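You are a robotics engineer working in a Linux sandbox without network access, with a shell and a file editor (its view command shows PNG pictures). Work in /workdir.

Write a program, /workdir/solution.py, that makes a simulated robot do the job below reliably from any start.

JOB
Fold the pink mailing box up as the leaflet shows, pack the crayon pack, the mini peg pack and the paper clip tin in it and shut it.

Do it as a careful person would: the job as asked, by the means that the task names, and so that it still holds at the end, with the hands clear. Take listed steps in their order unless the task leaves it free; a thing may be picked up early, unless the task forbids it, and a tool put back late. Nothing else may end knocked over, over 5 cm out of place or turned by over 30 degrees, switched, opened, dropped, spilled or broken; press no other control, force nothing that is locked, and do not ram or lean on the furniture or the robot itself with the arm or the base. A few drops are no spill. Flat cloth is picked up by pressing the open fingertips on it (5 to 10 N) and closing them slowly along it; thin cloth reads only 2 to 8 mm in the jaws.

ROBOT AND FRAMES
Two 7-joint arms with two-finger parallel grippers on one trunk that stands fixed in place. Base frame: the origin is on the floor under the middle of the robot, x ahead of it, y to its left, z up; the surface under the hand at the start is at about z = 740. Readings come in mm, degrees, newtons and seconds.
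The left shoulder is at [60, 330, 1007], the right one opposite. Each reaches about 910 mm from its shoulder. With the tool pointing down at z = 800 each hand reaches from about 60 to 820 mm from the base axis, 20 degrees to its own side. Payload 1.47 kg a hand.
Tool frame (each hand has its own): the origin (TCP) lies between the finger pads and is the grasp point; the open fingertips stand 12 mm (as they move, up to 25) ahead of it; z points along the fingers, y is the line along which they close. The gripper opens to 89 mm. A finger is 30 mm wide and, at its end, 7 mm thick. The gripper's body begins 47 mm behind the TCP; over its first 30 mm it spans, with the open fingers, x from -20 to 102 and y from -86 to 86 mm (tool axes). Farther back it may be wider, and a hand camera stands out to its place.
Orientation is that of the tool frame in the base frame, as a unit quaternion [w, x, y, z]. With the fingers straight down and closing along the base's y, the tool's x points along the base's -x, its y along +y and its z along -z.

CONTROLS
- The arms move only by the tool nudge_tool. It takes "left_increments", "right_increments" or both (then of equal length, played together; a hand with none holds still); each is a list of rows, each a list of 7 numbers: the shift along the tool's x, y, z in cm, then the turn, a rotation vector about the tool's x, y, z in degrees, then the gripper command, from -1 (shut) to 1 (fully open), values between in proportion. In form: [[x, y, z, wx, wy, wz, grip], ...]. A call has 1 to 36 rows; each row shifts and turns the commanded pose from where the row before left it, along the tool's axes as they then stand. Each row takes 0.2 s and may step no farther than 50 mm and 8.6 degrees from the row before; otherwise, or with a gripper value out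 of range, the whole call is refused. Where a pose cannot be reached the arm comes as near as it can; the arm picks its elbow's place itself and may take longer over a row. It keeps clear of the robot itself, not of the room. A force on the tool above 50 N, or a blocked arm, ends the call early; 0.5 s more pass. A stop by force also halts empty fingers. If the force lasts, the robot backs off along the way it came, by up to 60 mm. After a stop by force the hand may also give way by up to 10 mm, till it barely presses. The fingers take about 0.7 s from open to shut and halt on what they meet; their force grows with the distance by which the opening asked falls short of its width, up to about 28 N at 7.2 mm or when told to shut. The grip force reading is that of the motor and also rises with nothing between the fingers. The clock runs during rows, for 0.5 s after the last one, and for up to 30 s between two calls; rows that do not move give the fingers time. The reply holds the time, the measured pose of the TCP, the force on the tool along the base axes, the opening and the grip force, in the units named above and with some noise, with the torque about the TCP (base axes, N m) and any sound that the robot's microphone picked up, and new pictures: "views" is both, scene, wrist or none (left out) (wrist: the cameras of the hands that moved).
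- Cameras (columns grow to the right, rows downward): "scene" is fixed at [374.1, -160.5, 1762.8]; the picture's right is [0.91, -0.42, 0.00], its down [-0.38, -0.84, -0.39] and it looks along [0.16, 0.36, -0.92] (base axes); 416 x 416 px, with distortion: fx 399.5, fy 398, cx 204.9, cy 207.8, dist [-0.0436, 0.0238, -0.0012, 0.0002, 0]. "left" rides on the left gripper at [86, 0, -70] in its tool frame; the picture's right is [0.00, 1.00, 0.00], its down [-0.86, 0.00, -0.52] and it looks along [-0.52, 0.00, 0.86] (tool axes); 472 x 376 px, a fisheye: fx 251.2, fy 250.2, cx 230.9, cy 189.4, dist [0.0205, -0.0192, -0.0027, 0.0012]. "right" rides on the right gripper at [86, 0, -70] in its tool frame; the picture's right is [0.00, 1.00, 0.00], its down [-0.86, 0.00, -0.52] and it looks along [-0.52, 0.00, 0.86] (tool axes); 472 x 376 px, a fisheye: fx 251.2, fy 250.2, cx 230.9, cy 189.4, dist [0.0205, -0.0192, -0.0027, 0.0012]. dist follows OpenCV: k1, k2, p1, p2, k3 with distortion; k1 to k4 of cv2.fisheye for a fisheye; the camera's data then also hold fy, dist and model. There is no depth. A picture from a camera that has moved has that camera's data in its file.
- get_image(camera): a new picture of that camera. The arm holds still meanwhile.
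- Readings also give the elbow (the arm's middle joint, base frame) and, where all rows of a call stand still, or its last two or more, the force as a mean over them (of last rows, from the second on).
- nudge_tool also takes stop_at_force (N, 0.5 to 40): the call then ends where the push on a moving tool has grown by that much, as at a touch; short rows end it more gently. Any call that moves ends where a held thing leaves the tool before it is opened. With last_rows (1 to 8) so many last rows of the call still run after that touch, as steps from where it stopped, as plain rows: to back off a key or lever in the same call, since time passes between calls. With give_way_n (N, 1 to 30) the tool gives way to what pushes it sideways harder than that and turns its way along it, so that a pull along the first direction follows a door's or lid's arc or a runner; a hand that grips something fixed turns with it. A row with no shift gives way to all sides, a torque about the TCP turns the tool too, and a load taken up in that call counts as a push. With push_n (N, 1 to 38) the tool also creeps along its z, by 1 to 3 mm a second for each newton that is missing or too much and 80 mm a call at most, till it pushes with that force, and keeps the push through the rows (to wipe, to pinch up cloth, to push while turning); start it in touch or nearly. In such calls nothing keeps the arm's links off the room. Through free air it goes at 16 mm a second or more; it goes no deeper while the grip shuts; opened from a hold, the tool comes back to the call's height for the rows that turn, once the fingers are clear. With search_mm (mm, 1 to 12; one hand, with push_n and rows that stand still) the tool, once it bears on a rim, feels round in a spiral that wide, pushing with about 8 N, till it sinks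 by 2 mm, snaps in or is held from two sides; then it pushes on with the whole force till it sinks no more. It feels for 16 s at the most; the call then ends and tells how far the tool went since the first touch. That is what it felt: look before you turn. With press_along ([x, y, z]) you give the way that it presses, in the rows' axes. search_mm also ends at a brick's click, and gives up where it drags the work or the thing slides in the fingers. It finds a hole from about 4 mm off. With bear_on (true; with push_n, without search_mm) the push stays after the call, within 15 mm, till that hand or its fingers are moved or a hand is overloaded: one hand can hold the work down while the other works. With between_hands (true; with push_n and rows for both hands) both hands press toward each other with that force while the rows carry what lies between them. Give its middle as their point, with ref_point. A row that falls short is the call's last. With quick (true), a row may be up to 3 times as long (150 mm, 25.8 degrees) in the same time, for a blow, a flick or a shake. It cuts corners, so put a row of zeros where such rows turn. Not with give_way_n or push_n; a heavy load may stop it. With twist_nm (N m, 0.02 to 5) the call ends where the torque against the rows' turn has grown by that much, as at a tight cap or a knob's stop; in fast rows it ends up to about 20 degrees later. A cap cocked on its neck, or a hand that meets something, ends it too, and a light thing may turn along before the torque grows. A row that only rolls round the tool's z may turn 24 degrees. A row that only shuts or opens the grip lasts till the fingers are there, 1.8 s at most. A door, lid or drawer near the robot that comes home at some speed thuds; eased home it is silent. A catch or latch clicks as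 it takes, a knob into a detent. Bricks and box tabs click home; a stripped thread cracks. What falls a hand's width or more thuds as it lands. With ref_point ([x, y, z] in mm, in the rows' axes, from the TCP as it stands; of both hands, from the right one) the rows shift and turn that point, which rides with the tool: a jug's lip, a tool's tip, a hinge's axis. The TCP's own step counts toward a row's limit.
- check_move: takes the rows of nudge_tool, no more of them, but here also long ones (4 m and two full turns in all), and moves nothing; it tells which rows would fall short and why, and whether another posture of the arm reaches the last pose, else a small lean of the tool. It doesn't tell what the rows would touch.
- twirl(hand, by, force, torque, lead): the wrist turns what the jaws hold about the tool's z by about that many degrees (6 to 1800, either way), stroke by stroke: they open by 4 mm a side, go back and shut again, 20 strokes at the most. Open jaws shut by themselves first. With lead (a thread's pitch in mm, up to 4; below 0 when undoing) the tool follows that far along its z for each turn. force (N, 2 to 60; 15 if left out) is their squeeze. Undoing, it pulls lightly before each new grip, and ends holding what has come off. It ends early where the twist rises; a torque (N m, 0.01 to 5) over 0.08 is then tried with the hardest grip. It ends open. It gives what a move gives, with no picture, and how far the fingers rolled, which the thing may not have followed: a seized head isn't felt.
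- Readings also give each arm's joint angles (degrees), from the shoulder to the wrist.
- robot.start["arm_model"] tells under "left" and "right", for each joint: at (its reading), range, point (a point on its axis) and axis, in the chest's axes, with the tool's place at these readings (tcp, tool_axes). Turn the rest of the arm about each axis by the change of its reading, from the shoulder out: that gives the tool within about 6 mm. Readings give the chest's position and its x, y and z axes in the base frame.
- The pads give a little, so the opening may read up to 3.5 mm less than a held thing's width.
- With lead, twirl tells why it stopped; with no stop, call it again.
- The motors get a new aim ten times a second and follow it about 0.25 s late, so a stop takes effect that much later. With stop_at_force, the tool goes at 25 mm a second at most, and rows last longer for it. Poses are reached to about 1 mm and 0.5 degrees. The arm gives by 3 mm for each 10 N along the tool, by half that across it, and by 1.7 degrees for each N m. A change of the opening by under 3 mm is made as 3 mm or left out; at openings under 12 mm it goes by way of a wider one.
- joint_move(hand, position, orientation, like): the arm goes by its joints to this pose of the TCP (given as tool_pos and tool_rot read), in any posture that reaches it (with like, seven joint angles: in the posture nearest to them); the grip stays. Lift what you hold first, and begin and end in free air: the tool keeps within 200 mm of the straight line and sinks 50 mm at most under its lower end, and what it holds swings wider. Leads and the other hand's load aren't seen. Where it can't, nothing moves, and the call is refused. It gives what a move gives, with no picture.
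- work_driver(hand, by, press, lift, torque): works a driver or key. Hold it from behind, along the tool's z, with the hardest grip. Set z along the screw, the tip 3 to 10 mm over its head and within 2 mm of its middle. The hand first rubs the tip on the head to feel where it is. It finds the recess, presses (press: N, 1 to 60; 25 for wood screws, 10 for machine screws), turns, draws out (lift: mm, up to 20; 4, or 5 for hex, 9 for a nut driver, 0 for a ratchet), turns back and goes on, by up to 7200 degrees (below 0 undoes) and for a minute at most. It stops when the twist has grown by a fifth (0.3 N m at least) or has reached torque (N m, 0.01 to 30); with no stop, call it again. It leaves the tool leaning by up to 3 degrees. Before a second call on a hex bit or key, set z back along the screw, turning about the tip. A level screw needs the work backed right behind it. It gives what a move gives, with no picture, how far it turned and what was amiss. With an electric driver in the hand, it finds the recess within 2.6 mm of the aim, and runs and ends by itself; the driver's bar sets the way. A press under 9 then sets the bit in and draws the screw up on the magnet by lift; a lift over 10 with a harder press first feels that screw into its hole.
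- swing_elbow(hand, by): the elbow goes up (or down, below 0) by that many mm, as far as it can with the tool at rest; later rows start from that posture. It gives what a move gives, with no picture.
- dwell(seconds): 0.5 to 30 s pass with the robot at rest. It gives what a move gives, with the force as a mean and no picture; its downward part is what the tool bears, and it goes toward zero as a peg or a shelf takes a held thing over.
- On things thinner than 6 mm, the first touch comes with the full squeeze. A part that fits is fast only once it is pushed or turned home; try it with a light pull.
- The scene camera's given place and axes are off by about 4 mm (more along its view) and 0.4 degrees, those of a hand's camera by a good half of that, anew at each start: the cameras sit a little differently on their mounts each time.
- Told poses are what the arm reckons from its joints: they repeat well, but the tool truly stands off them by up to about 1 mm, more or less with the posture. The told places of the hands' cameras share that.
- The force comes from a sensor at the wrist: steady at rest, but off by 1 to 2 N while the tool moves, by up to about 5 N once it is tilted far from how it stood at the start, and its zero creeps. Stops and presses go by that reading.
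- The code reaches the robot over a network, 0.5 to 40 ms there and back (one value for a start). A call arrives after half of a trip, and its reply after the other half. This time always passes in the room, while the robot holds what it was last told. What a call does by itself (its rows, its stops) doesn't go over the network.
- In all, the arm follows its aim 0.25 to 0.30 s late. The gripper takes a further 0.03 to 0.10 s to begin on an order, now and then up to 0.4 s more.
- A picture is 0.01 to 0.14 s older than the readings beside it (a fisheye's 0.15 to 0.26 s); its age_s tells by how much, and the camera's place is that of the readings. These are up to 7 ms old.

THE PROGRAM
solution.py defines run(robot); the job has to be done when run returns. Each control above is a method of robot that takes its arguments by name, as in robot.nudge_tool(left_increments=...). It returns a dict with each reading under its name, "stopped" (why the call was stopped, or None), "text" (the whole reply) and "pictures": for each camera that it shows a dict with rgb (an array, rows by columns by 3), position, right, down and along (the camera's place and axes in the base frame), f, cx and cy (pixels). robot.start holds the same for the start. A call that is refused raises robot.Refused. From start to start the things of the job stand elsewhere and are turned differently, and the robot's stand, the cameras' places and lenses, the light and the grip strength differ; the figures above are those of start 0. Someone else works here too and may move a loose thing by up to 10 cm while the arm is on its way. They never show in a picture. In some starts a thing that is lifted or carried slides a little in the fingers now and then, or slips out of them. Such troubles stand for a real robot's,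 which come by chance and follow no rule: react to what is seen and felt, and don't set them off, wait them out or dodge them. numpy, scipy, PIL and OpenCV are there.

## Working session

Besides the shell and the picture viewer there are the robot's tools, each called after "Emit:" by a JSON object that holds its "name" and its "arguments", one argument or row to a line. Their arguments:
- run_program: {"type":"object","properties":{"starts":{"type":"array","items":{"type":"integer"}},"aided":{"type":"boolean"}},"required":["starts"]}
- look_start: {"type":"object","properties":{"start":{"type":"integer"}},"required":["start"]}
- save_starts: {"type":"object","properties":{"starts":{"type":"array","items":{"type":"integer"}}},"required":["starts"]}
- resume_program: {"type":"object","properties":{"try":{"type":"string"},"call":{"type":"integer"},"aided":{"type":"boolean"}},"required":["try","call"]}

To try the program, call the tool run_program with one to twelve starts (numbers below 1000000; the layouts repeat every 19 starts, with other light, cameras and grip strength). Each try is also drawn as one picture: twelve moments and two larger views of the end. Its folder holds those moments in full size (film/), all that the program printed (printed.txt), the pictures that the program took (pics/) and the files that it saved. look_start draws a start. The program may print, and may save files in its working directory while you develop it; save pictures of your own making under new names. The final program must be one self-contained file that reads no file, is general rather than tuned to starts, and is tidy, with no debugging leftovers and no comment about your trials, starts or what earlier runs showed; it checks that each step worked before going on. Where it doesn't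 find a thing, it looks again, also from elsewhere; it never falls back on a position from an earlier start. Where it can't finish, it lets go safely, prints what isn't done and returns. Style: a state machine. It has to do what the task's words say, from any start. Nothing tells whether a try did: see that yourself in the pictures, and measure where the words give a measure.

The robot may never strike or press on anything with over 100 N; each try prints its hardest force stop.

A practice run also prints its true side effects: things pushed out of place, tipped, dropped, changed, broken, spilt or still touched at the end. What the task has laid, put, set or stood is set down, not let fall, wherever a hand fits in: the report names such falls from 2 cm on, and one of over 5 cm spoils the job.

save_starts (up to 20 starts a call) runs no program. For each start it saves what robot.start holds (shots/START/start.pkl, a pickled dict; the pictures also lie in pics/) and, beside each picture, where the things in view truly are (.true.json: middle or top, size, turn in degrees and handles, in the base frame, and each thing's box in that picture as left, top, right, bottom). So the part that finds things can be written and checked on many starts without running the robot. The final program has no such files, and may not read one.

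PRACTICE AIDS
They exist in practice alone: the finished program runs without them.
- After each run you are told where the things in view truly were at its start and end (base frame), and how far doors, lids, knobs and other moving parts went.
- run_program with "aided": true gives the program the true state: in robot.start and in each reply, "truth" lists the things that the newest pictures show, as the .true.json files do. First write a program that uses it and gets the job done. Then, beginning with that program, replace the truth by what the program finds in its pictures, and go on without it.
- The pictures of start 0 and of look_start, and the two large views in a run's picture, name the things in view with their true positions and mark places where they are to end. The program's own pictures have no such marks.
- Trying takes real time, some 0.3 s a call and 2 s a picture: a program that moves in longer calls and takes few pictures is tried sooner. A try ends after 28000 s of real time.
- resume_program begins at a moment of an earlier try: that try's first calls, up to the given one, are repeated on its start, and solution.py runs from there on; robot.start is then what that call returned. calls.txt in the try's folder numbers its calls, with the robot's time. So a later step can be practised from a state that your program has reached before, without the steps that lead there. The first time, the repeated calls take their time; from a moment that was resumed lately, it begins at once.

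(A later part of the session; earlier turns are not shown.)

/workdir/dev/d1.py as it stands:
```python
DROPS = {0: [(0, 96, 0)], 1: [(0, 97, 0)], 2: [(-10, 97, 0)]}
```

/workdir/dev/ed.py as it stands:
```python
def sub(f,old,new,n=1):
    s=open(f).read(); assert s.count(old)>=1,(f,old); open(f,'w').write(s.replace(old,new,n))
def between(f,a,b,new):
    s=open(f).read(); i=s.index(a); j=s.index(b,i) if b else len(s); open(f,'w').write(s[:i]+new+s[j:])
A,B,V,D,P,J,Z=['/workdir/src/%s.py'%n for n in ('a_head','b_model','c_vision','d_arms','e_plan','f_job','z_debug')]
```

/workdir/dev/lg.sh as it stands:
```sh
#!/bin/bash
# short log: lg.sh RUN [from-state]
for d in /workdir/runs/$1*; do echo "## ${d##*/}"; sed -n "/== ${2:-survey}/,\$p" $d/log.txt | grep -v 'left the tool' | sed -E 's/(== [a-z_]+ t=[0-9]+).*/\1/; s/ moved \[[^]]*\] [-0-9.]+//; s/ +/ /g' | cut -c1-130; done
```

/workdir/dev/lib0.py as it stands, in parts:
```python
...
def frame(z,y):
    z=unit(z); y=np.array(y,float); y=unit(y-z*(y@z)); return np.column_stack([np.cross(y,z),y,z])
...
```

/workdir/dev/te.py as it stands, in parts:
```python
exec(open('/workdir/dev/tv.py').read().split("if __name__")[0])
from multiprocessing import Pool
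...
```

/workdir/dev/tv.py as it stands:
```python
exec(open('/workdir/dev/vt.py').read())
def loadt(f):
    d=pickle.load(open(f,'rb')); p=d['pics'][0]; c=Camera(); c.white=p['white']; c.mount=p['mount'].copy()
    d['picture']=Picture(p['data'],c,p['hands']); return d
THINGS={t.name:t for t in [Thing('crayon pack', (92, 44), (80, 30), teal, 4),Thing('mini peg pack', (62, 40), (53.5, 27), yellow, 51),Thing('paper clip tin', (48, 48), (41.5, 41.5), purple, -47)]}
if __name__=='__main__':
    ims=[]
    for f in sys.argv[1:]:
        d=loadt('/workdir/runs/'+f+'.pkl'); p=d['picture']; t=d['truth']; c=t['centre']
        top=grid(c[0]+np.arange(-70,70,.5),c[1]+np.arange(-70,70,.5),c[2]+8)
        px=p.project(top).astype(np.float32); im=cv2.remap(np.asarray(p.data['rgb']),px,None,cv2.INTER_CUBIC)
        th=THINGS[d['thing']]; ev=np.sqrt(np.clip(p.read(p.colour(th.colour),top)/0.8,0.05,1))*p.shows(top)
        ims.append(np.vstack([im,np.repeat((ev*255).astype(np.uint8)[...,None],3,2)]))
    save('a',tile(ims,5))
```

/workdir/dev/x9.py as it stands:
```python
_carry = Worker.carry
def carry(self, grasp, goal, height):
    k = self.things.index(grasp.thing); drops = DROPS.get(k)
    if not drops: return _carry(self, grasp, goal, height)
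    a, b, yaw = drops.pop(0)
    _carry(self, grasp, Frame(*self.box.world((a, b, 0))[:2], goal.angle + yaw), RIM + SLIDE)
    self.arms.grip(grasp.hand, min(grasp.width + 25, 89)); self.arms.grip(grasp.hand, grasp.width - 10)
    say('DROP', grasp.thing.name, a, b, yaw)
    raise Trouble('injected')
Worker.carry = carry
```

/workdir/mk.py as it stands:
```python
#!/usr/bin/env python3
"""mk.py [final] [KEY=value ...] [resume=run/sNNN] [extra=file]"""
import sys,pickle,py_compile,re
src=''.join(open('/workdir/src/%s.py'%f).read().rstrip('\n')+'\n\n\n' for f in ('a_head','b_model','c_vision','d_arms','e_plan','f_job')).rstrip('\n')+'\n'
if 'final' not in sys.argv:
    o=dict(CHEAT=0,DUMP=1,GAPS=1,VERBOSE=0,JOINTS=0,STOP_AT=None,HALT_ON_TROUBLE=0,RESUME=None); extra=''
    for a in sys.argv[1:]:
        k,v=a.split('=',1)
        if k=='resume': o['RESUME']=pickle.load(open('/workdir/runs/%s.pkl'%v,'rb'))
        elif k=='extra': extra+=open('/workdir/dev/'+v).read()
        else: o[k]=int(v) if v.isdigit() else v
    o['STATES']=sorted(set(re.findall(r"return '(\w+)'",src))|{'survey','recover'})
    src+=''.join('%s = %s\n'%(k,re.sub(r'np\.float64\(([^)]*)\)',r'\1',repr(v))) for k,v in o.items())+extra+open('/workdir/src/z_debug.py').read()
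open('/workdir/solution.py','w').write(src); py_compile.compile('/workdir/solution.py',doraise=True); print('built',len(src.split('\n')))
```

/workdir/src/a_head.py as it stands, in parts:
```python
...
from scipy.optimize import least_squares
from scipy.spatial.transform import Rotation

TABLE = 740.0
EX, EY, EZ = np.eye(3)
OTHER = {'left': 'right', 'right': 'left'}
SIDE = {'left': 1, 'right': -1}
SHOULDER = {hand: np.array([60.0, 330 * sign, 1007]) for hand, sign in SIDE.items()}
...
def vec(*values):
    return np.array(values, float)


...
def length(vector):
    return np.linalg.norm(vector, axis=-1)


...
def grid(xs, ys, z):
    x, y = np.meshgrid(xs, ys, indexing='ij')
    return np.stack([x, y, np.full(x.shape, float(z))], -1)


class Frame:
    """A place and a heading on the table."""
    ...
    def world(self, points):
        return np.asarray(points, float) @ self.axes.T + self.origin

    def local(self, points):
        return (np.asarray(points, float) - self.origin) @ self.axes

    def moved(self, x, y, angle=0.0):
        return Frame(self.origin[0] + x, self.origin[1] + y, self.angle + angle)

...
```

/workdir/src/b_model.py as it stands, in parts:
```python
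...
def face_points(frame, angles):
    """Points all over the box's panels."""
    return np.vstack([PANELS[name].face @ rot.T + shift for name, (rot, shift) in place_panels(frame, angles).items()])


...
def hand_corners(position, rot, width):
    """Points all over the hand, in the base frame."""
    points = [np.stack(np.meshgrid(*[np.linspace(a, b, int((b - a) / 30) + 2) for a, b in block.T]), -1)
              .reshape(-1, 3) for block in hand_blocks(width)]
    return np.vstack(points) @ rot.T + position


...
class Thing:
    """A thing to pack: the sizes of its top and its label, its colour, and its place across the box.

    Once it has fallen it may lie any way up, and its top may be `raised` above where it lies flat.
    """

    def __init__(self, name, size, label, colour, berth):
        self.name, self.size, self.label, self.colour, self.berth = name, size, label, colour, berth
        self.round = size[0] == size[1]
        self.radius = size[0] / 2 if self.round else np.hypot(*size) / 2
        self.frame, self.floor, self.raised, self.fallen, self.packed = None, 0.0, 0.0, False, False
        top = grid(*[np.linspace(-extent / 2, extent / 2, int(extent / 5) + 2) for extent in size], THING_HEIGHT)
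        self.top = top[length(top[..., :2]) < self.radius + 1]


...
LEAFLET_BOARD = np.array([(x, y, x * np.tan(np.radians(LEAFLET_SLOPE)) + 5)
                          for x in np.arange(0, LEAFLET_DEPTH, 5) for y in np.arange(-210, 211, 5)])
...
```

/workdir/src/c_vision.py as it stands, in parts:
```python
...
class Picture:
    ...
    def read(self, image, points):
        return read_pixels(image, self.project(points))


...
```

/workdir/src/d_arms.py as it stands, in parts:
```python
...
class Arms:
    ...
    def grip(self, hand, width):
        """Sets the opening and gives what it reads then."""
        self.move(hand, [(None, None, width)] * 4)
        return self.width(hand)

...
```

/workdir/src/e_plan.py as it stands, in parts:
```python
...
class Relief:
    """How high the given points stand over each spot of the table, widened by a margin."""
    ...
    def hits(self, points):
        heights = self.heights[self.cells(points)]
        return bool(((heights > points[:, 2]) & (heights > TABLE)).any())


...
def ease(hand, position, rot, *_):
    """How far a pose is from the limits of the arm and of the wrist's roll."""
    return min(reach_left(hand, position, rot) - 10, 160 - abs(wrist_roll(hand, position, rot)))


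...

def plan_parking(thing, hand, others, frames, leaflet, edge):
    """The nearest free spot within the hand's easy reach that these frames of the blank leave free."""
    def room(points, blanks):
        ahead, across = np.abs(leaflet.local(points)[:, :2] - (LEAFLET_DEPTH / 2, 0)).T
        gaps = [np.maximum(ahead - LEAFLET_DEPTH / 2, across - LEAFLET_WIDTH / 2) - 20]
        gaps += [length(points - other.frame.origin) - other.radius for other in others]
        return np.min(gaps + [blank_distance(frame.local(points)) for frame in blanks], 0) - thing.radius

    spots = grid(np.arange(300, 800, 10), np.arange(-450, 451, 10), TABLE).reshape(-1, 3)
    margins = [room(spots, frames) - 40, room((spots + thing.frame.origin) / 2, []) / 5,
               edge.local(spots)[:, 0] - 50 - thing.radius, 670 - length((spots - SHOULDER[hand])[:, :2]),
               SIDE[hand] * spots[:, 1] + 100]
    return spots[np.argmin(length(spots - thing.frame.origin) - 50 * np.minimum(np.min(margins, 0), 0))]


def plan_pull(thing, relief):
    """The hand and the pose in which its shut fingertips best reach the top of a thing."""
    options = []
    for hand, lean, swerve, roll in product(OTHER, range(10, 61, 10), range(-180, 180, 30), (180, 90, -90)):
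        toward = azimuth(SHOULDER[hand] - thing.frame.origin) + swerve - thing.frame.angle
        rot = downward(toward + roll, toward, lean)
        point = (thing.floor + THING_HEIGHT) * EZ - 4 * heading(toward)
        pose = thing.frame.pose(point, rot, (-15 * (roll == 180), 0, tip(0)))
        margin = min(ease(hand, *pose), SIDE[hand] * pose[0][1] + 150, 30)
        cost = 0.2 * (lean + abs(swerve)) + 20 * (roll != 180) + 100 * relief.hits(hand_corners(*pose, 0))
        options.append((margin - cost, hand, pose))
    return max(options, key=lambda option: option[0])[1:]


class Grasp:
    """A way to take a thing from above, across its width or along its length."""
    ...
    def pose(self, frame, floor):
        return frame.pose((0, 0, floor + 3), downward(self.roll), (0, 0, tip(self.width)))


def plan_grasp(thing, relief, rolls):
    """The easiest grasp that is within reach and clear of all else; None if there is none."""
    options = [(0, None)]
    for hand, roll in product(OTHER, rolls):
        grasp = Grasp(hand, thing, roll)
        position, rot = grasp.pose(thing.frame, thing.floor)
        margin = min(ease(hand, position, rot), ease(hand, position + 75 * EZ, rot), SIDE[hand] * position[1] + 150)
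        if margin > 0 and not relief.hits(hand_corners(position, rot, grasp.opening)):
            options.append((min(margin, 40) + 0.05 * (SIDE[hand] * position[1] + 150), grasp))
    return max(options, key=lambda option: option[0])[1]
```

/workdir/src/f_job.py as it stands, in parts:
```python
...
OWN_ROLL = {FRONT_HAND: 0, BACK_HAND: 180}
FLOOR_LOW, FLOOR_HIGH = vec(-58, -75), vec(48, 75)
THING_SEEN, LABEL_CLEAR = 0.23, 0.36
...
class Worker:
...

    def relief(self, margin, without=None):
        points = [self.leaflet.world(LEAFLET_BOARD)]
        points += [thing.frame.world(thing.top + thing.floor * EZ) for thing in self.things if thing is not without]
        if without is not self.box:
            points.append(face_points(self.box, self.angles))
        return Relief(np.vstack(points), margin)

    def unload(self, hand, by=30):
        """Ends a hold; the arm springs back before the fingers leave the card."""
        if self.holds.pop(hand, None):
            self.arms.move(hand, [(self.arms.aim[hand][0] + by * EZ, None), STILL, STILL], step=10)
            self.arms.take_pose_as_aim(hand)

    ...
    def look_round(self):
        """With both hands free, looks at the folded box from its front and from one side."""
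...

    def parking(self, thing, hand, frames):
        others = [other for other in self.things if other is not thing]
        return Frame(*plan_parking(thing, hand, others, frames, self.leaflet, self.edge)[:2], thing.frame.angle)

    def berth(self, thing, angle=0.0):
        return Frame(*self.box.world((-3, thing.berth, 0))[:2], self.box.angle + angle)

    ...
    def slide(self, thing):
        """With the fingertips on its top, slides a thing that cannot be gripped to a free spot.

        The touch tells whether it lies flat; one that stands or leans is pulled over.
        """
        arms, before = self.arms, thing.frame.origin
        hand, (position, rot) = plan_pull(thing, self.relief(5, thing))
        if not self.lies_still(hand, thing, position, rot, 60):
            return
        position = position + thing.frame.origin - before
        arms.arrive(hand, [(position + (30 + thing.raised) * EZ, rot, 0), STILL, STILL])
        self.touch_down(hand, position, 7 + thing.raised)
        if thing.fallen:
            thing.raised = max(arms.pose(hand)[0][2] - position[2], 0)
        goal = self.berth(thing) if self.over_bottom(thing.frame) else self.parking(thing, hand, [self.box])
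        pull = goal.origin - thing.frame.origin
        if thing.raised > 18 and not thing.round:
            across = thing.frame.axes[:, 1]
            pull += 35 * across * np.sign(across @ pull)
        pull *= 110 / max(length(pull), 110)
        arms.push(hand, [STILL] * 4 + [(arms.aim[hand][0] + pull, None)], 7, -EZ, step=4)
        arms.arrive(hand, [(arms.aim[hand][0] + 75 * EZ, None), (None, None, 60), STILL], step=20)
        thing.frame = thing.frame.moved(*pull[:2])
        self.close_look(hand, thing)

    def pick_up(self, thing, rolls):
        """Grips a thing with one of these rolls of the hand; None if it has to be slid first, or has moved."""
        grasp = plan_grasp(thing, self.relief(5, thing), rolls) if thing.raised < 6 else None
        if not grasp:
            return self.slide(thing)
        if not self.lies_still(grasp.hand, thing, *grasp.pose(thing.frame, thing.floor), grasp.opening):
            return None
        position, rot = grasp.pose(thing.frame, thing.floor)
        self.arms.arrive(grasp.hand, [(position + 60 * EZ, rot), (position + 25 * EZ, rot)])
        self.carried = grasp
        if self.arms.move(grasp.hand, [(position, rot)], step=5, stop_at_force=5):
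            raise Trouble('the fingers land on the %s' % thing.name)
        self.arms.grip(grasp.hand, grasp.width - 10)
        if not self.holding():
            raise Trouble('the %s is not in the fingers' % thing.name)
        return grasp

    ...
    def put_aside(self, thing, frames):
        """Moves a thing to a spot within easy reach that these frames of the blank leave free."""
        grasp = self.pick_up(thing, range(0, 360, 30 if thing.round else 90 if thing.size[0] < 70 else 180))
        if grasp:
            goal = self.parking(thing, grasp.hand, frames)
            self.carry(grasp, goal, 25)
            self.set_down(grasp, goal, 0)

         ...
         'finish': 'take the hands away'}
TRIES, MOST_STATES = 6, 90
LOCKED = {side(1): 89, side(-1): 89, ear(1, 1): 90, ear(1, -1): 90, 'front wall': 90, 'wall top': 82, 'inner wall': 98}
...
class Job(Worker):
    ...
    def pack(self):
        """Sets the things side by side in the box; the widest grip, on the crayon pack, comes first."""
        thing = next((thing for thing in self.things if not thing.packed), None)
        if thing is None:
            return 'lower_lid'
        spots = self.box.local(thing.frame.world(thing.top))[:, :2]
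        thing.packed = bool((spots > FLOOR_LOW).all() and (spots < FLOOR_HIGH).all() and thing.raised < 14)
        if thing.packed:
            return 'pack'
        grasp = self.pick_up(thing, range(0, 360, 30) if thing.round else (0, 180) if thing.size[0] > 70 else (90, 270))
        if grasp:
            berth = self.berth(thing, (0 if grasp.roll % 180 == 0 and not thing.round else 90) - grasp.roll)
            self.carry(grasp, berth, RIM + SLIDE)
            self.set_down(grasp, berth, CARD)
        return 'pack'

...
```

```bash
cd /workdir && dev/lg.sh 068 pack | grep -v '== pack'
```

```text
## 068_start12
294 look crayon label 0.57 miss 1 err [-0.5 1. ] 0 in box [397.8 110.8 8. ] tilt 0
301 DROP crayon pack 0 96 0
301 TROUBLE pack injected
301 == recover t=616
311 m01 err [-0.4 -0.3 0.5] 
311 far crayon label 0.18 NOT SEEN up 40 err [-34.6 2.1] 42 in box [ 1.9 129.2 8. ] tilt 180
314 look crayon label 0.14 patch 0.85 miss 33 up 40 err [-1.5 0.1] 1 in box [ 1.9 129.2 8. ] tilt 180
317 look crayon label 0.17 patch 0.95 miss 3 up 40 err [1.3 0.3] 1 in box [ 1.9 129.2 8. ] tilt 180
325 look crayon label 0.17 patch 0.95 miss 3 up 0 err [-0.1 0.5] 0 in box [-101.6 105. 8. ] tilt 180
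327 look crayon label 0.17 patch 0.95 miss 0 up 0 err [-0.1 0.5] 0 in box [-101.6 105. 8. ] tilt 180
335 look crayon label 0.17 patch 0.96 miss 4 up 0 err [0.9 0.5] 1 in box [-206.1 80.7 8. ] tilt 180
337 look crayon label 0.17 patch 0.96 miss 0 up 0 err [0.9 0.5] 1 in box [-206.1 80.7 8. ] tilt 180
345 look crayon label 0.18 patch 0.98 miss 4 up 0 err [0.2 0.2] 0 in box [-310.6 56.4 8. ] tilt 180
347 look crayon label 0.18 patch 0.98 miss 0 up 0 err [0.2 0.2] 1 in box [-310.6 56.4 8. ] tilt 180
359 look crayon label 0.17 patch 0.91 miss 5 up 0 err [ 0.3 -0.3] 0 in box [ 1.6 4.2 11. ] tilt 180
361 look mini p label 0.56 miss 2 err [ 1. -1.] -1 in box [-332.9 160.9 8. ] tilt 0
365 == recover t=758
375 m02 err [-0.6 0. -0.4] BE+ 94/90 W- 100/94 
375 far mini p label 0.46 miss 35 up 40 err [-0.5 1.5] 1 in box [-262.8 218.6 8. ] tilt 0
378 look mini p label 0.58 miss 1 up 40 err [0.5 0.5] -1 in box [-262.8 218.6 8. ] tilt 0
386 look mini p label 0.57 miss 4 up 0 err [1. 1.] -1 in box [-269.6 214.6 8. ] tilt 0
388 look mini p label 0.58 miss 0 up 0 err [1. 1.] -1 in box [-269.6 214.6 8. ] tilt 0
399 look mini p label 0.53 miss 7 up 0 err [3.1 1.3] -1 in box [-4.2 54.2 19. ] tilt 25
401 look mini p label 0.55 miss 1 up 0 err [3.1 0.3] -1 in box [-4.2 54.2 19. ] tilt 25
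409 look mini p label 0.52 miss 4 up 8 err [ 1.1 -0.7] 0 in box [-5.2 54.3 11. ] tilt 0
411 look mini p label 0.53 miss 1 up 8 err [1.1 0.3] 0 in box [-5.2 54.3 11. ] tilt 0
419 look mini p label 0.53 miss 4 up 0 err [1.1 0.3] 0 in box [-3.2 54. 11. ] tilt 0
421 look mini p label 0.53 miss 0 up 0 err [1.1 0.3] 0 in box [-3.2 54. 11. ] tilt 0
429 look mini p label 0.52 miss 3 up 0 err [0.1 0.3] 0 in box [-3.2 54. 11. ] tilt 0
431 look mini p label 0.53 miss 1 up 0 err [1.1 0.3] 0 in box [-3.2 54. 11. ] tilt 0
439 look mini p label 0.52 miss 4 up 0 err [1.1 0.3] 0 in box [-2.2 53.8 11. ] tilt 0
441 look mini p label 0.53 miss 1 up 0 err [0.1 0.3] 0 in box [-2.2 53.8 11. ] tilt 0
449 look mini p label 0.52 miss 3 up 0 err [0.1 0.3] 0 in box [-2.2 53.8 11. ] tilt 0
451 look mini p label 0.53 miss 0 up 0 err [0.1 0.3] 0 in box [-2.2 53.8 11. ] tilt 0
459 look mini p label 0.52 miss 4 up 0 err [1.1 0.3] 0 in box [-1.2 53.7 11. ] tilt 0
461 look mini p label 0.54 miss 0 up 0 err [1.1 0.3] 0 in box [-1.2 53.7 11. ] tilt 0
469 look mini p label 0.52 miss 3 up 0 err [0.1 0.3] 0 in box [-1.2 53.7 11. ] tilt 0
471 look mini p label 0.53 miss 0 up 0 err [0.1 0.3] 0 in box [-1.2 53.7 11. ] tilt 0
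479 look mini p label 0.53 miss 3 up 0 err [0.1 0.3] 1 in box [-1.2 53.7 11. ] tilt 0
481 look mini p label 0.53 miss 0 up 0 err [0.1 0.3] 1 in box [-1.2 53.7 11. ] tilt 0
489 look mini p label 0.53 miss 4 up 0 err [1.1 0.3] 0 in box [-1.2 53.7 11. ] tilt 0
491 look mini p label 0.53 miss 0 up 0 err [1.1 0.3] 0 in box [-1.2 53.7 11. ] tilt 0
499 look mini p label 0.53 miss 3 up 0 err [0.1 0.3] 1 in box [-1.2 53.7 11. ] tilt 0
501 look mini p label 0.53 miss 0 up 0 err [0.1 0.3] 1 in box [-1.2 53.7 11. ] tilt 0
509 look mini p label 0.52 miss 4 up 0 err [1.1 0.3] 1 in box [-0.2 53.5 11. ] tilt 0
511 look mini p label 0.53 miss 1 up 0 err [0.1 0.3] 1 in box [-0.2 53.5 11. ] tilt 0
519 look mini p label 0.52 miss 4 up 0 err [0.1 0.3] 1 in box [-0.2 53.5 11. ] tilt 0
521 look mini p label 0.53 miss 0 up 0 err [0.1 0.3] 1 in box [-0.2 53.5 11. ] tilt 0
529 look mini p label 0.53 miss 4 up 0 err [1.1 0.3] 1 in box [-0.4 52.5 11. ] tilt 0
531 look mini p label 0.54 miss 0 up 0 err [1.1 0.3] 1 in box [-0.4 52.5 11. ] tilt 0
539 look mini p label 0.52 miss 4 up 0 err [0.1 0.3] 1 in box [-0.2 53.5 11. ] tilt 0
541 look mini p label 0.53 miss 0 up 0 err [0.1 0.3] 1 in box [-0.2 53.5 11. ] tilt 0
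549 look mini p label 0.53 miss 3 up 0 err [1.1 0.3] 1 in box [-1.4 52.7 11. ] tilt 0
551 look mini p label 0.54 miss 0 up 0 err [1.1 0.3] 1 in box [-1.4 52.7 11. ] tilt 0
559 look mini p label 0.53 miss 3 up 0 err [1.1 0.3] 1 in box [-1.4 52.7 11. ] tilt 0
561 look mini p label 0.54 miss 0 up 0 err [1.1 0.3] 1 in box [-1.4 52.7 11. ] tilt 0
569 look mini p label 0.53 miss 3 up 0 err [1.1 0.3] 1 in box [-1.4 52.7 11. ] tilt 0
571 look mini p label 0.53 miss 0 up 0 err [1.1 0.3] 1 in box [-1.4 52.7 11. ] tilt 0
579 look mini p label 0.53 miss 4 up 0 err [ 1.1 -0.7] 1 in box [-1.4 52.7 11. ] tilt 0
581 look mini p label 0.54 miss 1 up 0 err [1.1 0.3] 1 in box [-1.4 52.7 11. ] tilt 0
589 look mini p label 0.53 miss 4 up 0 err [1.1 0.3] 1 in box [-0.4 52.5 11. ] tilt 0
591 look mini p label 0.53 miss 0 up 0 err [1.1 0.3] 1 in box [-0.4 52.5 11. ] tilt 0
599 look mini p label 0.53 miss 4 up 0 err [1.1 0.3] 1 in box [-0.4 52.5 11. ] tilt 0
601 look mini p label 0.54 miss 0 up 0 err [1.1 0.3] 1 in box [-0.4 52.5 11. ] tilt 0
609 look mini p label 0.52 miss 3 up 0 err [1.1 0.3] 1 in box [-1.4 52.7 11. ] tilt 0
611 look mini p label 0.54 miss 0 up 0 err [1.1 0.3] 1 in box [-1.4 52.7 11. ] tilt 0
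619 look mini p label 0.53 miss 2 up 0 err [0.1 0.3] 1 in box [-1.4 52.7 11. ] tilt 0
621 look mini p label 0.54 miss 0 up 0 err [0.1 0.3] 1 in box [-1.4 52.7 11. ] tilt 0
629 look mini p label 0.52 miss 2 up 0 err [0.1 0.3] 1 in box [-1.4 52.7 11. ] tilt 0
631 look mini p label 0.53 miss 1 up 0 err [ 1.1 -0.7] 1 in box [-1.4 52.7 11. ] tilt 0
639 look mini p label 0.53 miss 3 up 0 err [ 1.1 -0.7] 1 in box [-1.5 51.7 11. ] tilt 0
641 look mini p label 0.54 miss 1 up 0 err [1.1 0.3] 1 in box [-1.5 51.7 11. ] tilt 0
649 look mini p label 0.53 miss 4 up 0 err [1.1 0.3] 1 in box [-0.4 52.5 11. ] tilt 0
651 look mini p label 0.54 miss 0 up 0 err [1.1 0.3] 1 in box [-0.4 52.5 11. ] tilt 0
659 look mini p label 0.52 miss 3 up 0 err [0.1 0.3] 1 in box [-0.4 52.5 11. ] tilt 0
661 look mini p label 0.54 miss 0 up 0 err [0.1 0.3] 1 in box [-0.4 52.5 11. ] tilt 0
669 look mini p label 0.53 miss 4 up 0 err [0.1 0.3] 1 in box [-0.2 53.5 11. ] tilt 0
671 look mini p label 0.54 miss 0 up 0 err [0.1 0.3] 1 in box [-0.2 53.5 11. ] tilt 0
679 look mini p label 0.53 miss 4 up 0 err [1.1 0.3] 1 in box [-0.4 52.5 11. ] tilt 0
681 look mini p label 0.53 miss 0 up 0 err [1.1 0.3] 1 in box [-0.4 52.5 11. ] tilt 0
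689 look mini p label 0.53 miss 3 up 0 err [0.1 0.3] 1 in box [-0.4 52.5 11. ] tilt 0
691 look mini p label 0.53 miss 0 up 0 err [0.1 0.3] 1 in box [-0.4 52.5 11. ] tilt 0
699 look mini p label 0.53 miss 3 up 0 err [0.1 0.3] 1 in box [-0.4 52.5 11. ] tilt 0
701 look mini p label 0.54 miss 0 up 0 err [0.1 0.3] 1 in box [-0.4 52.5 11. ] tilt 0
709 look mini p label 0.54 miss 4 up 0 err [1.1 0.3] 1 in box [-0.4 52.5 11. ] tilt 0
711 look mini p label 0.53 miss 0 up 0 err [1.1 0.3] 1 in box [-0.4 52.5 11. ] tilt 0
719 look mini p label 0.53 miss 4 up 0 err [1.1 0.3] 1 in box [-0.4 52.5 11. ] tilt 0
721 look mini p label 0.54 miss 0 up 0 err [1.1 0.3] 1 in box [-0.4 52.5 11. ] tilt 0
729 look mini p label 0.52 miss 3 up 0 err [0.1 0.3] 1 in box [-0.4 52.5 11. ] tilt 0
731 look mini p label 0.53 miss 0 up 0 err [0.1 0.3] 1 in box [-0.4 52.5 11. ] tilt 0
739 look mini p label 0.52 miss 3 up 0 err [0.1 0.3] 1 in box [-0.4 52.5 11. ] tilt 0
741 look mini p label 0.53 miss 1 up 0 err [0.1 1.3] 1 in box [-0.4 52.5 11. ] tilt 0
749 look mini p label 0.53 miss 4 up 0 err [1.1 0.3] 1 in box [-0.4 52.5 11. ] tilt 0
751 look mini p label 0.54 miss 0 up 0 err [1.1 0.3] 1 in box [-0.4 52.5 11. ] tilt 0
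759 look mini p label 0.53 miss 4 up 0 err [1.1 0.3] 1 in box [-0.4 52.5 11. ] tilt 0
761 look mini p label 0.54 miss 0 up 0 err [1.1 0.3] 1 in box [-0.4 52.5 11. ] tilt 0
769 look mini p label 0.53 miss 3 up 0 err [0.1 0.3] 1 in box [-0.4 52.5 11. ] tilt 0
771 look mini p label 0.53 miss 1 up 0 err [1.1 0.3] 1 in box [-0.4 52.5 11. ] tilt 0
779 look mini p label 0.53 miss 3 up 0 err [1.1 0.3] 1 in box [-0.6 51.5 11. ] tilt 0
781 look mini p label 0.53 miss 0 up 0 err [1.1 0.3] 1 in box [-0.6 51.5 11. ] tilt 0
789 look mini p label 0.53 miss 4 up 0 err [1.1 0.3] 1 in box [-0.4 52.5 11. ] tilt 0
791 look mini p label 0.53 miss 0 up 0 err [1.1 0.3] 1 in box [-0.4 52.5 11. ] tilt 0
799 look mini p label 0.53 miss 3 up 0 err [0.1 0.3] 1 in box [-0.4 52.5 11. ] tilt 0
801 look mini p label 0.54 miss 0 up 0 err [0.1 0.3] 1 in box [-0.4 52.5 11. ] tilt 0
809 look mini p label 0.54 miss 3 up 0 err [0.1 0.3] 1 in box [-0.4 52.5 11. ] tilt 0
811 look mini p label 0.54 miss 0 up 0 err [0.1 0.3] 1 in box [-0.4 52.5 11. ] tilt 0
819 look mini p label 0.53 miss 3 up 0 err [0.1 0.3] 1 in box [-0.4 52.5 11. ] tilt 0
821 look mini p label 0.54 miss 0 up 0 err [0.1 0.3] 1 in box [-0.4 52.5 11. ] tilt 0
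829 look mini p label 0.53 miss 3 up 0 err [0.1 0.3] 1 in box [-0.4 52.5 11. ] tilt 0
831 look mini p label 0.54 miss 0 up 0 err [0.1 0.3] 1 in box [-0.4 52.5 11. ] tilt 0
839 look mini p label 0.53 miss 4 up 0 err [ 1.1 -0.7] 1 in box [-0.4 52.5 11. ] tilt 0
841 look mini p label 0.54 miss 1 up 0 err [1.1 0.3] 1 in box [-0.4 52.5 11. ] tilt 0
849 look mini p label 0.54 miss 3 up 0 err [0.1 0.3] 1 in box [-0.4 52.5 11. ] tilt 0
851 look mini p label 0.54 miss 0 up 0 err [0.1 0.3] 1 in box [-0.4 52.5 11. ] tilt 0
859 look mini p label 0.54 miss 3 up 0 err [ 1.1 -0.7] 1 in box [-1.5 51.7 11. ] tilt 0
861 look mini p label 0.54 miss 0 up 0 err [ 1.1 -0.7] 1 in box [-1.5 51.7 11. ] tilt 0
869 look mini p label 0.54 miss 3 up 0 err [0.1 0.3] 1 in box [-0.4 52.5 11. ] tilt 0
871 look mini p label 0.54 miss 0 up 0 err [0.1 0.3] 1 in box [-0.4 52.5 11. ] tilt 0
879 look mini p label 0.54 miss 3 up 0 err [0.1 0.3] 1 in box [-0.4 52.5 11. ] tilt 0
881 look mini p label 0.54 miss 0 up 0 err [0.1 0.3] 1 in box [-0.4 52.5 11. ] tilt 0
889 look mini p label 0.53 miss 3 up 0 err [0.1 0.3] 1 in box [-0.4 52.5 11. ] tilt 0
891 look mini p label 0.54 miss 0 up 0 err [0.1 0.3] 1 in box [-0.4 52.5 11. ] tilt 0
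899 look mini p label 0.53 miss 4 up 0 err [1.1 0.3] 1 in box [-0.4 52.5 11. ] tilt 0
901 look mini p label 0.53 miss 0 up 0 err [1.1 0.3] 1 in box [-0.4 52.5 11. ] tilt 0
909 look mini p label 0.53 miss 4 up 0 err [1.1 0.3] 1 in box [-0.4 52.5 11. ] tilt 0
911 look mini p label 0.54 miss 1 up 0 err [0.1 0.3] 1 in box [-0.4 52.5 11. ] tilt 0
919 look mini p label 0.53 miss 4 up 0 err [1.1 0.3] 1 in box [-0.4 52.5 11. ] tilt 0
921 look mini p label 0.54 miss 0 up 0 err [1.1 0.3] 1 in box [-0.4 52.5 11. ] tilt 0
929 look mini p label 0.54 miss 3 up 0 err [0.1 0.3] 1 in box [-0.4 52.5 11. ] tilt 0
931 look mini p label 0.54 miss 0 up 0 err [0.1 0.3] 1 in box [-0.4 52.5 11. ] tilt 0
939 look mini p label 0.54 miss 3 up 0 err [0.1 0.3] 1 in box [-0.4 52.5 11. ] tilt 0
941 look mini p label 0.54 miss 0 up 0 err [0.1 0.3] 1 in box [-0.4 52.5 11. ] tilt 0
949 look mini p label 0.54 miss 3 up 0 err [0.1 0.3] 1 in box [-0.4 52.5 11. ] tilt 0
951 look mini p label 0.54 miss 0 up 0 err [0.1 0.3] 1 in box [-0.4 52.5 11. ] tilt 0
959 look mini p label 0.53 miss 4 up 0 err [1.1 0.3] 1 in box [-0.4 52.5 11. ] tilt 0
961 look mini p label 0.54 miss 1 up 0 err [0.1 0.3] 1 in box [-0.4 52.5 11. ] tilt 0
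969 look mini p label 0.54 miss 4 up 0 err [1.1 0.3] 1 in box [-0.4 52.5 11. ] tilt 0
971 look mini p label 0.54 miss 0 up 0 err [1.1 0.3] 1 in box [-0.4 52.5 11. ] tilt 0
979 look mini p label 0.53 miss 4 up 0 err [0.1 0.3] 1 in box [ 0.8 53.4 11. ] tilt 0
981 look mini p label 0.54 miss 0 up 0 err [0.1 0.3] 1 in box [ 0.8 53.4 11. ] tilt 0
989 look mini p label 0.53 miss 4 up 0 err [1.1 0.3] 1 in box [ 0.6 52.4 11. ] tilt 0
991 look mini p label 0.54 miss 0 up 0 err [1.1 0.3] 1 in box [ 0.6 52.4 11. ] tilt 0
999 look mini p label 0.54 miss 4 up 0 err [0.1 0.3] 1 in box [ 0.8 53.4 11. ] tilt 0
1001 look mini p label 0.54 miss 0 up 0 err [0.1 0.3] 1 in box [ 0.8 53.4 11. ] tilt 0
1009 look mini p label 0.53 miss 4 up 0 err [ 0.1 -0.7] 1 in box [-0.2 53.5 11. ] tilt 0
1011 look mini p label 0.54 miss 0 up 0 err [ 0.1 -0.7] 1 in box [-0.2 53.5 11. ] tilt 0
1019 look mini p label 0.53 miss 4 up 0 err [1.1 0.3] 1 in box [-0.4 52.5 11. ] tilt 0
1021 look mini p label 0.54 miss 0 up 0 err [1.1 0.3] 1 in box [-0.4 52.5 11. ] tilt 0
1029 look mini p label 0.53 miss 4 up 0 err [0.1 0.3] 1 in box [ 0.8 53.4 11. ] tilt 0
1031 look mini p label 0.54 miss 0 up 0 err [0.1 0.3] 1 in box [ 0.8 53.4 11. ] tilt 0
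1039 look mini p label 0.53 miss 4 up 0 err [1.1 0.3] 1 in box [-0.4 52.5 11. ] tilt 0
1041 look mini p label 0.53 miss 0 up 0 err [1.1 0.3] 1 in box [-0.4 52.5 11. ] tilt 0
1049 look mini p label 0.53 miss 4 up 0 err [1.1 0.3] 1 in box [-0.4 52.5 11. ] tilt 0
1051 look mini p label 0.53 miss 0 up 0 err [1.1 0.3] 1 in box [-0.4 52.5 11. ] tilt 0
1059 look mini p label 0.53 miss 4 up 0 err [ 1.1 -0.7] 1 in box [-0.4 52.5 11. ] tilt 0
1061 look mini p label 0.54 miss 1 up 0 err [1.1 0.3] 1 in box [-0.4 52.5 11. ] tilt 0
1069 look mini p label 0.53 miss 4 up 0 err [ 1.1 -0.7] 1 in box [-0.4 52.5 11. ] tilt 0
1071 look mini p label 0.53 miss 0 up 0 err [ 1.1 -0.7] 1 in box [-0.4 52.5 11. ] tilt 0
1079 look mini p label 0.52 miss 3 up 0 err [0.1 0.3] 1 in box [-0.4 52.5 11. ] tilt 0
1081 look mini p label 0.54 miss 0 up 0 err [0.1 0.3] 1 in box [-0.4 52.5 11. ] tilt 0
1089 look mini p label 0.53 miss 4 up 0 err [1.1 0.3] 1 in box [-0.4 52.5 11. ] tilt 0
1091 look mini p label 0.53 miss 0 up 0 err [1.1 0.3] 1 in box [-0.4 52.5 11. ] tilt 0
1099 look mini p label 0.53 miss 3 up 0 err [0.1 0.3] 1 in box [-0.4 52.5 11. ] tilt 0
1101 look mini p label 0.54 miss 0 up 0 err [0.1 0.3] 1 in box [-0.4 52.5 11. ] tilt 0
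1109 look mini p label 0.53 miss 3 up 0 err [1.1 0.3] 1 in box [-0.6 51.5 11. ] tilt 0
1111 look mini p label 0.54 miss 0 up 0 err [1.1 0.3] 1 in box [-0.6 51.5 11. ] tilt 0
1119 look mini p label 0.53 miss 3 up 0 err [ 1.1 -0.7] 1 in box [-1.5 51.7 11. ] tilt 0
1121 look mini p label 0.54 miss 1 up 0 err [1.1 0.3] 1 in box [-1.5 51.7 11. ] tilt 0
1129 look mini p label 0.54 miss 3 up 0 err [0.1 0.3] 1 in box [-0.4 52.5 11. ] tilt 0
1131 look mini p label 0.54 miss 0 up 0 err [0.1 0.3] 1 in box [-0.4 52.5 11. ] tilt 0
1139 look mini p label 0.53 miss 3 up 0 err [0.1 0.3] 1 in box [-0.4 52.5 11. ] tilt 0
1141 look mini p label 0.53 miss 1 up 0 err [1.1 0.3] 1 in box [-0.4 52.5 11. ] tilt 0
1149 look mini p label 0.54 miss 2 up 0 err [1.1 0.3] 1 in box [-1.5 51.7 11. ] tilt 0
1151 look mini p label 0.54 miss 0 up 0 err [1.1 0.3] 1 in box [-1.5 51.7 11. ] tilt 0
1159 look mini p label 0.52 miss 4 up 0 err [1.1 0.3] 1 in box [-0.4 52.5 11. ] tilt 0
1161 look mini p label 0.54 miss 0 up 0 err [1.1 0.3] 1 in box [-0.4 52.5 11. ] tilt 0
1169 look mini p label 0.54 miss 3 up 0 err [0.1 0.3] 1 in box [-0.4 52.5 11. ] tilt 0
1171 look mini p label 0.53 miss 0 up 0 err [0.1 0.3] 1 in box [-0.4 52.5 11. ] tilt 0
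1179 look mini p label 0.53 miss 3 up 0 err [0.1 0.3] 1 in box [-0.4 52.5 11. ] tilt 0
1181 END pack t=2091 S+=90 S-=89 FE+=90 FE-=90 BE+=89 BE-=90 W+=91 W-=94 F=42 BW=29 FW=90 WT=78 IW=101
```

```bash
cd /workdir && python3 - <<'EOF'
exec(open('dev/ed.py').read())
sub(A,"from scipy.spatial.transform import Rotation","from scipy.spatial import KDTree\nfrom scipy.spatial.transform import Rotation")
sub(B,'''    """A thing to pack: the sizes of its top and its label, its colour, and its place across the box.

''','''    """A thing to pack: the sizes of its top and label, its colour, its place across the box, and
    the rolls of the hand with which it fits in beside the others.

''')
sub(B,'''colour, berth):
        self.name, self.size, self.label, self.colour, self.berth = name, size, label, colour, berth
''','''colour, berth, rolls):
        self.name, self.size, self.label, self.colour = name, size, label, colour
        self.berth, self.rolls = berth, rolls
''')
sub(J,"teal, 4)","teal, 4, (0, 180))"); sub(J,"yellow, 51)","yellow, 51, (90, 270))"); sub(J,"purple, -47)","purple, -47, range(0, 360, 30))")
between(P,"def plan_parking(","def plan_pull(","")
between(P,"def plan_grasp(",None,'''def plan_grasp(thing, frame, relief):
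    """The easiest grasp on a thing lying there that is within reach and clear of all else, or None."""
    options = [(0, None)]
    for hand, roll in product(OTHER, thing.rolls):
        grasp = Grasp(hand, thing, roll)
        position, rot = grasp.pose(frame, thing.floor)
        margin = min(ease(hand, position, rot), ease(hand, position + 75 * EZ, rot), SIDE[hand] * position[1] + 150)
        if margin > 0 and not relief.hits(hand_corners(position, rot, grasp.opening)):
            options.append((min(margin, 40) + 0.05 * (SIDE[hand] * position[1] + 150), grasp))
    return max(options, key=lambda option: option[0])[1]


def plan_parking(thing, hand, standing, coming, edge):
    """The nearest place where a thing is easy to grip.

    It is clear of the points that are `standing` or `coming`, and the straight way to it of the former.
    """
    def room(points, taken):
        return KDTree(taken[:, :2]).query(points[..., :2])[0] - thing.radius

    start, relief = thing.frame.origin, Relief(standing, 15)
    spots = grid(np.arange(300, 800, 12), np.arange(-450, 451, 12), TABLE).reshape(-1, 3)
    way = room(np.linspace(start, spots, 12), standing)
    margins = [room(spots, np.vstack([standing, *coming])) - 32, 3 * (way.min(0) - min(way[0, 0] - 2, 10)),
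               edge.local(spots)[:, 0] - 50 - thing.radius, 680 - length((spots - SHOULDER[hand])[:, :2]),
               SIDE[hand] * spots[:, 1] + 130]
    costs = length(spots - start) - 20 * np.minimum(margins, 0).sum(0)
    places = [Frame(x, y, thing.frame.angle) for x, y, _ in spots[np.argsort(costs)[:200]]]
    return next((place for place in places if plan_grasp(thing, place, relief)), places[0])
''')
between(J,"    def relief(","    def unload(",'''    def standing(self, without=None):
        """Points all over what stands on the table."""
        points = [self.leaflet.world(LEAFLET_BOARD)]
        points += [thing.frame.world(thing.top + (thing.floor + thing.raised) * EZ)
                   for thing in self.things if thing is not without]
        if without is not self.box:
            points.append(face_points(self.box, self.angles))
        return np.vstack(points)

    def relief(self, margin, without=None):
        return Relief(self.standing(without), margin)

''')
between(J,"    def parking(","    def berth(",'''    def parking(self, thing, hand, blanks=()):
        return plan_parking(thing, hand, self.standing(thing), [face_points(frame, {}) for frame in blanks], self.edge)

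''')
sub(J,"self.parking(thing, hand, [self.box])","self.parking(thing, hand)")
sub(J,"pull *= 110 / max(length(pull), 110)","pull *= min(length(pull) + 3, 110) / (length(pull) + 0.1)")
sub(J,'''    def pick_up(self, thing, rolls):
        """Grips a thing with one of these rolls of the hand; None if it has to be slid first, or has moved."""
        grasp = plan_grasp(thing, self.relief(5, thing), rolls) if''','''    def pick_up(self, thing):
        """Grips a thing and gives the grasp; None if it had to be slid first, or has moved."""
        grasp = plan_grasp(thing, thing.frame, self.relief(5, thing)) if''')
sub(J,"self.pick_up(thing, range(0, 360, 30 if thing.round else 90 if thing.size[0] < 70 else 180))","self.pick_up(thing)")
sub(J,"self.pick_up(thing, range(0, 360, 30) if thing.round else (0, 180) if thing.size[0] > 70 else (90, 270))","self.pick_up(thing)")
sub(J,"(0 if grasp.roll % 180 == 0 and not thing.round else 90) - grasp.roll","(90 if thing.round else thing.rolls[0]) - grasp.roll")
sub(J,"""        spots = self.box.local(thing.frame.world(thing.top))[:, :2]
""","""        if thing.fallen:
            self.look_round()
        spots = self.box.local(thing.frame.world(thing.top))[:, :2]
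""")
sub(J,"vec(-58, -75), vec(48, 75)","vec(-58, -76), vec(49, 76)")
sub(J,"TRIES, MOST_STATES = 6, 90","TRIES, MOST_STATES = 6, 80")
sub('dev/tv.py',"teal, 4)","teal, 4,(0,180))"); sub('dev/tv.py',"yellow, 51)","yellow, 51,(90,270))"); sub('dev/tv.py',"purple, -47)","purple, -47,range(0,360,30))")
EOF
cat > dev/lp.sh <<'EOF'
#!/bin/bash
# pack log, short
for d in /workdir/runs/$1*; do echo "## ${d##*/}"; sed -n '/== pack/,$p' $d/log.txt | grep -vE '== pack|== recover|STOP|injected' | grep -vE ' m[0-9]+ err \[ ?-?[01]\.[0-9]? +-?[01]\.[0-9]? +-?0\.[0-9]? ?\] moved \[ ?-?[0-2]\.[0-9]? +-?[0-2]\.[0-9]? ?\]' | grep -vE 'miss [01] up' | sed -E 's/ +/ /g; s/(== [a-z_]+ t=[0-9]+).*/\1/; s/in box //; s/look //; s/label/L/' | cut -c1-105 | head -${2:-40}; done
EOF
chmod +x dev/lp.sh; cat >> dev/x9.py <<'EOF'
MOST_STATES = 32
EOF
./mk.py resume=067_start12/s292 extra=x9.py extra=d1.py STOP_AT=lower_lid
```

```text
built 1875
```

Emit:
{"name": "resume_program", "arguments": {
  "try": "067_start12",
  "call": 292,
  "aided": true
}}

```text
start 12: the program ran to its end; ended at 1058 s after 232 calls; force stops 0; side effects: parcel clips was dropped, not set down; paper clip tin was let fall 8 cm into its place; picture: runs/069_start12/film.png
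truly, at the start (base frame, mm): pink mailing box middle [487.0, 77.0, 741.0], turned 23.0 degrees; crayon pack middle [574.0, -441.0, 748.0], turned 130.0 degrees; pink mailing box inside top [486.0, 79.0, 743.0], turned 23.0 degrees; mini peg pack middle [645.0, 289.0, 748.0], turned -145.0 degrees; paper clip tin middle [749.0, -334.0, 748.0], turned -139.0 degrees; pink mailing box left front ear middle [418.0, -52.0, 741.0], turned to -0.0 degrees (shut 90.0, open 0.0); pink mailing box back wall middle [450.0, 163.0, 741.0], turned to -0.0 degrees (shut 90.0, open 0.0); pink mailing box lid middle [416.0, 244.0, 741.0], turned to -0.0 degrees (shut 90.0, open 0.0); pink mailing box inner wall middle [546.0, -63.0, 741.0], turned to -0.0 degrees (shut 90.0, open 0.0); pink mailing box left back ear middle [347.0, 119.0, 741.0], turned to 0.0 degrees (shut 90.0, open 0.0); pink mailing box left lid wing middle [322.0, 208.0, 741.0], turned to 0.0 degrees (shut 90.0, open 0.0); pink mailing box wall top middle [534.0, -36.0, 741.0], turned to -0.0 degrees (shut 90.0, open 0.0); pink mailing box right back ear middle [555.0, 206.0, 741.0], turned to 0.0 degrees (shut 90.0, open 0.0); pink mailing box right lid wing middle [509.0, 287.0, 741.0], turned to 0.0 degrees (shut 90.0, open 0.0); pink mailing box front wall middle [523.0, -9.0, 741.0], turned to -0.0 degrees (shut 90.0, open 0.0); pink mailing box lid flap middle [384.0, 321.0, 741.0], turned to 0.0 degrees (shut 90.0, open 0.0)
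truly, at the end (base frame, mm): pink mailing box middle [435.0, -41.0, 741.0], turned -3.0 degrees; crayon pack middle [436.0, -39.0, 751.0], turned 86.0 degrees; pink mailing box inside top [435.0, -39.0, 743.0], turned -3.0 degrees; mini peg pack middle [483.0, -40.0, 751.0], turned -93.0 degrees; paper clip tin middle [633.0, -34.0, 748.0], turned -46.0 degrees; pink mailing box lid flap middle [447.0, 183.0, 853.0], turned to 43.2 degrees (shut 90.0, open 0.0); pink mailing box wall top middle [431.0, -104.0, 795.0], turned to 78.5 degrees (shut 90.0, open 0.0); pink mailing box front wall middle [431.0, -107.0, 768.0], turned to 89.6 degrees (shut 90.0, open 0.0); pink mailing box left lid wing middle [363.0, 121.0, 819.0], turned to 93.7 degrees (shut 90.0, open 0.0); pink mailing box lid middle [444.0, 124.0, 800.0], turned to -0.4 degrees (shut 90.0, open 0.0); pink mailing box inner wall middle [432.0, -100.0, 770.0], turned to 100.5 degrees (shut 90.0, open 0.0); pink mailing box right lid wing middle [525.0, 112.0, 819.0], turned to 92.5 degrees (shut 90.0, open 0.0); pink mailing box left side middle [348.0, -36.0, 768.0], turned to 88.7 degrees (shut 90.0, open 0.0); pink mailing box back wall middle [440.0, 49.0, 755.0], turned to 31.0 degrees (shut 90.0, open 0.0); pink mailing box left back ear middle [381.0, 26.0, 769.0], turned to 90.2 degrees (shut 90.0, open 0.0); pink mailing box right side middle [521.0, -46.0, 768.0], turned to 90.2 degrees (shut 90.0, open 0.0)
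truly, parts that move: pink mailing box left front ear turns from 90 (shut) to 0 (open) degrees: -0 at the start, -0 to 89.6 on the way, 89.6 at the end; pink mailing box back wall turns from 90 (shut) to 0 (open) degrees: -0 at the start, -0 to 33.1 on the way, 31 at the end; pink mailing box lid turns from 90 (shut) to 0 (open) degrees: -0 at the start, -0.4 to 0.1 on the way, -0.4 at the end; pink mailing box inner wall turns from 90 (shut) to 0 (open) degrees: -0 at the start, -0 to 100.5 on the way, 100.5 at the end; pink mailing box left back ear turns from 90 (shut) to 0 (open) degrees: 0 at the start, 0 to 90.2 on the way, 90.2 at the end; pink mailing box left lid wing turns from 90 (shut) to 0 (open) degrees: 0 at the start, 0 to 93.8 on the way, 93.7 at the end; pink mailing box wall top turns from 90 (shut) to 0 (open) degrees: -0 at the start, -0 to 78.6 on the way, 78.5 at the end; pink mailing box right back ear turns from 90 (shut) to 0 (open) degrees: 0 at the start, 0 to 89.6 on the way, 89.6 at the end
Could not pack the things: stopped in row 4 (right hand): the held thing left the tool; the commanded pose is now the measured one.
Could not pack the things: injected.
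Could not pack the things: injected.
Could not pack the things: the paper clip tin is not where it was.
Could not pack the things: the paper clip tin is not where it was.
Could not pack the things: the paper clip tin is not where it was.
Could not pack the things: the right hand does not get there.
Could not pack the things: the paper clip tin is not where it was.
Not done: pack the things, shut the lid, take the hands away.
524 END pack t=1058 S+=90 S-=89 FE+=90 FE-=90 BE+=90 BE-=90 W+=92 W-=94 F=43 BW=31 FW=90 WT=78 IW=100
```

```bash
cd /workdir && dev/lp.sh 069
```

```text
## 069_start12
294 crayon L 0.57 miss 1 err [-0.5 1. ] 0 [397.8 110.8 8. ] tilt 0
298 TROUBLE pack stopped in row 4 (right hand): the held thing left the tool; the commanded pose is now t
308 far crayon L 0.48 miss 31 up 40 err [-3. 2.5] 1 [388.3 109.1 8. ] tilt 0
323 crayon L 0.54 miss 3 up 0 err [-2. 0.8] -1 [383.6 114.7 8. ] tilt 0
347 mini p L 0.56 miss 2 err [ 1. -1.] -1 [-333.6 157.9 8. ] tilt 0
353 DROP mini peg pack 0 97 0
363 far mini p L 0.20 NOT SEEN up 40 err [2.4 0.1] -54 [ 1.2 94.5 82. ] tilt 0
366 mini p L 0.16 patch 0.96 miss 31 up 40 err [33. -5.7] -3 [ 1.2 94.5 82. ] tilt 0
373 mini p L 0.18 patch 0.98 miss 3 up 40 err [36.3 -4.8] -2 [ 0.8 95.5 82. ] tilt 0
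381 mini p L 0.17 patch 1.00 miss 6 up 0 err [1.2 0.5] 0 [ 1.4 144.5 8. ] tilt 180
388 mini p L 0.16 patch 1.01 miss 2 up 0 err [-1. -0.3] 0 [ 0.6 144.6 8. ] tilt 180
399 mini p L 0.19 patch 1.02 miss 2 up 0 err [-3.2 -0.2] 0 [-3.4 52.4 11. ] tilt 180
405 paper L 0.46 miss 1 err [-1.5 0.5] 0 [286. 281.1 8. ] tilt 0
411 DROP paper clip tin -10 97 0
421 far paper L 0.11 NOT SEEN up 40 err [-57.4 1.7] 0 [ -8.7 155.6 8. ] tilt 180
424 paper L 0.11 disc 0.28 miss 51 up 40 err [-106.4 -12.3] 0 [ -8.7 155.6 8. ] tilt 180
439 paper L 0.07 disc 0.23 NOT SEEN up 0 err [-205.7 -0.7] 0 [-10.1 155.7 8. ] tilt 180
439 TROUBLE pack the paper clip tin is not where it was
449 m11 err [-1.2 0.2 0.3] moved [0.6 4.4] 1.4 BE+ 94/90 
449 far paper L 0.10 NOT SEEN up 0 err [-205.7 -0.7] 0 [-16.3 197.4 8. ] tilt 180
452 paper L 0.10 disc 0.24 miss 141 up 0 err [-304.7 -101.7] 0 [-16.3 197.4 8. ] tilt 180
458 paper L 0.10 disc 0.24 miss 82 up 0 err [-360.7 -161.7] 0 [-18.1 198.2 8. ] tilt 180
464 paper L 0.10 disc 0.21 NOT SEEN up 0 err [-360.7 -161.7] 0 [-18.4 198.4 8. ] tilt 180
464 TROUBLE pack the paper clip tin is not where it was
474 m14 err [-1.6 0.2 0.1] moved [0.7 3.3] 0.2 BE+ 94/90 
474 far paper L 0.10 NOT SEEN up 0 err [-360.7 -161.7] 0 [-16.4 197.3 8. ] tilt 180
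477 paper L 0.10 disc 0.19 NOT SEEN up 0 err [-360.7 -161.7] 0 [-16.4 197.3 8. ] tilt 180
479 paper L 0.11 disc 0.25 miss 72 up 0 err [-316.7 -218.7] 0 [-16.4 197.3 8. ] tilt 180
485 paper L 0.11 disc 0.19 NOT SEEN up 0 err [-316.7 -218.7] 0 [-18.3 198.5 8. ] tilt 180
485 TROUBLE pack the paper clip tin is not where it was
495 m16 err [-1.6 0.3 0.2] moved [0.7 3.3] 0.2 BE+ 94/90 
495 far paper L 0.11 NOT SEEN up 0 err [-316.7 -218.7] 0 [-16.3 197.2 8. ] tilt 180
498 paper L 0.11 disc 0.20 NOT SEEN up 0 err [-316.7 -218.7] 0 [-16.3 197.2 8. ] tilt 180
500 paper L 0.12 disc 0.20 NOT SEEN up 0 err [-316.7 -218.7] 0 [-16.3 197.2 8. ] tilt 180
501 r [ 256.9 -241. 130.1] off 36 F [0.7 0.8 1.1] w 88.8 
501 [52, -98, -32, 181, -32, 97, 28] reach 537 
501 TROUBLE recover the right hand does not get there
511 far paper L 0.10 NOT SEEN up 0 err [-316.7 -218.7] 0 [-16.3 197.3 8. ] tilt 180
514 paper L 0.11 disc 0.23 NOT SEEN up 0 err [-316.7 -218.7] 0 [-16.3 197.3 8. ] tilt 180
516 paper L 0.12 disc 0.26 miss 65 up 0 err [-275.7 -268.7] 0 [-16.3 197.3 8. ] tilt 180
```

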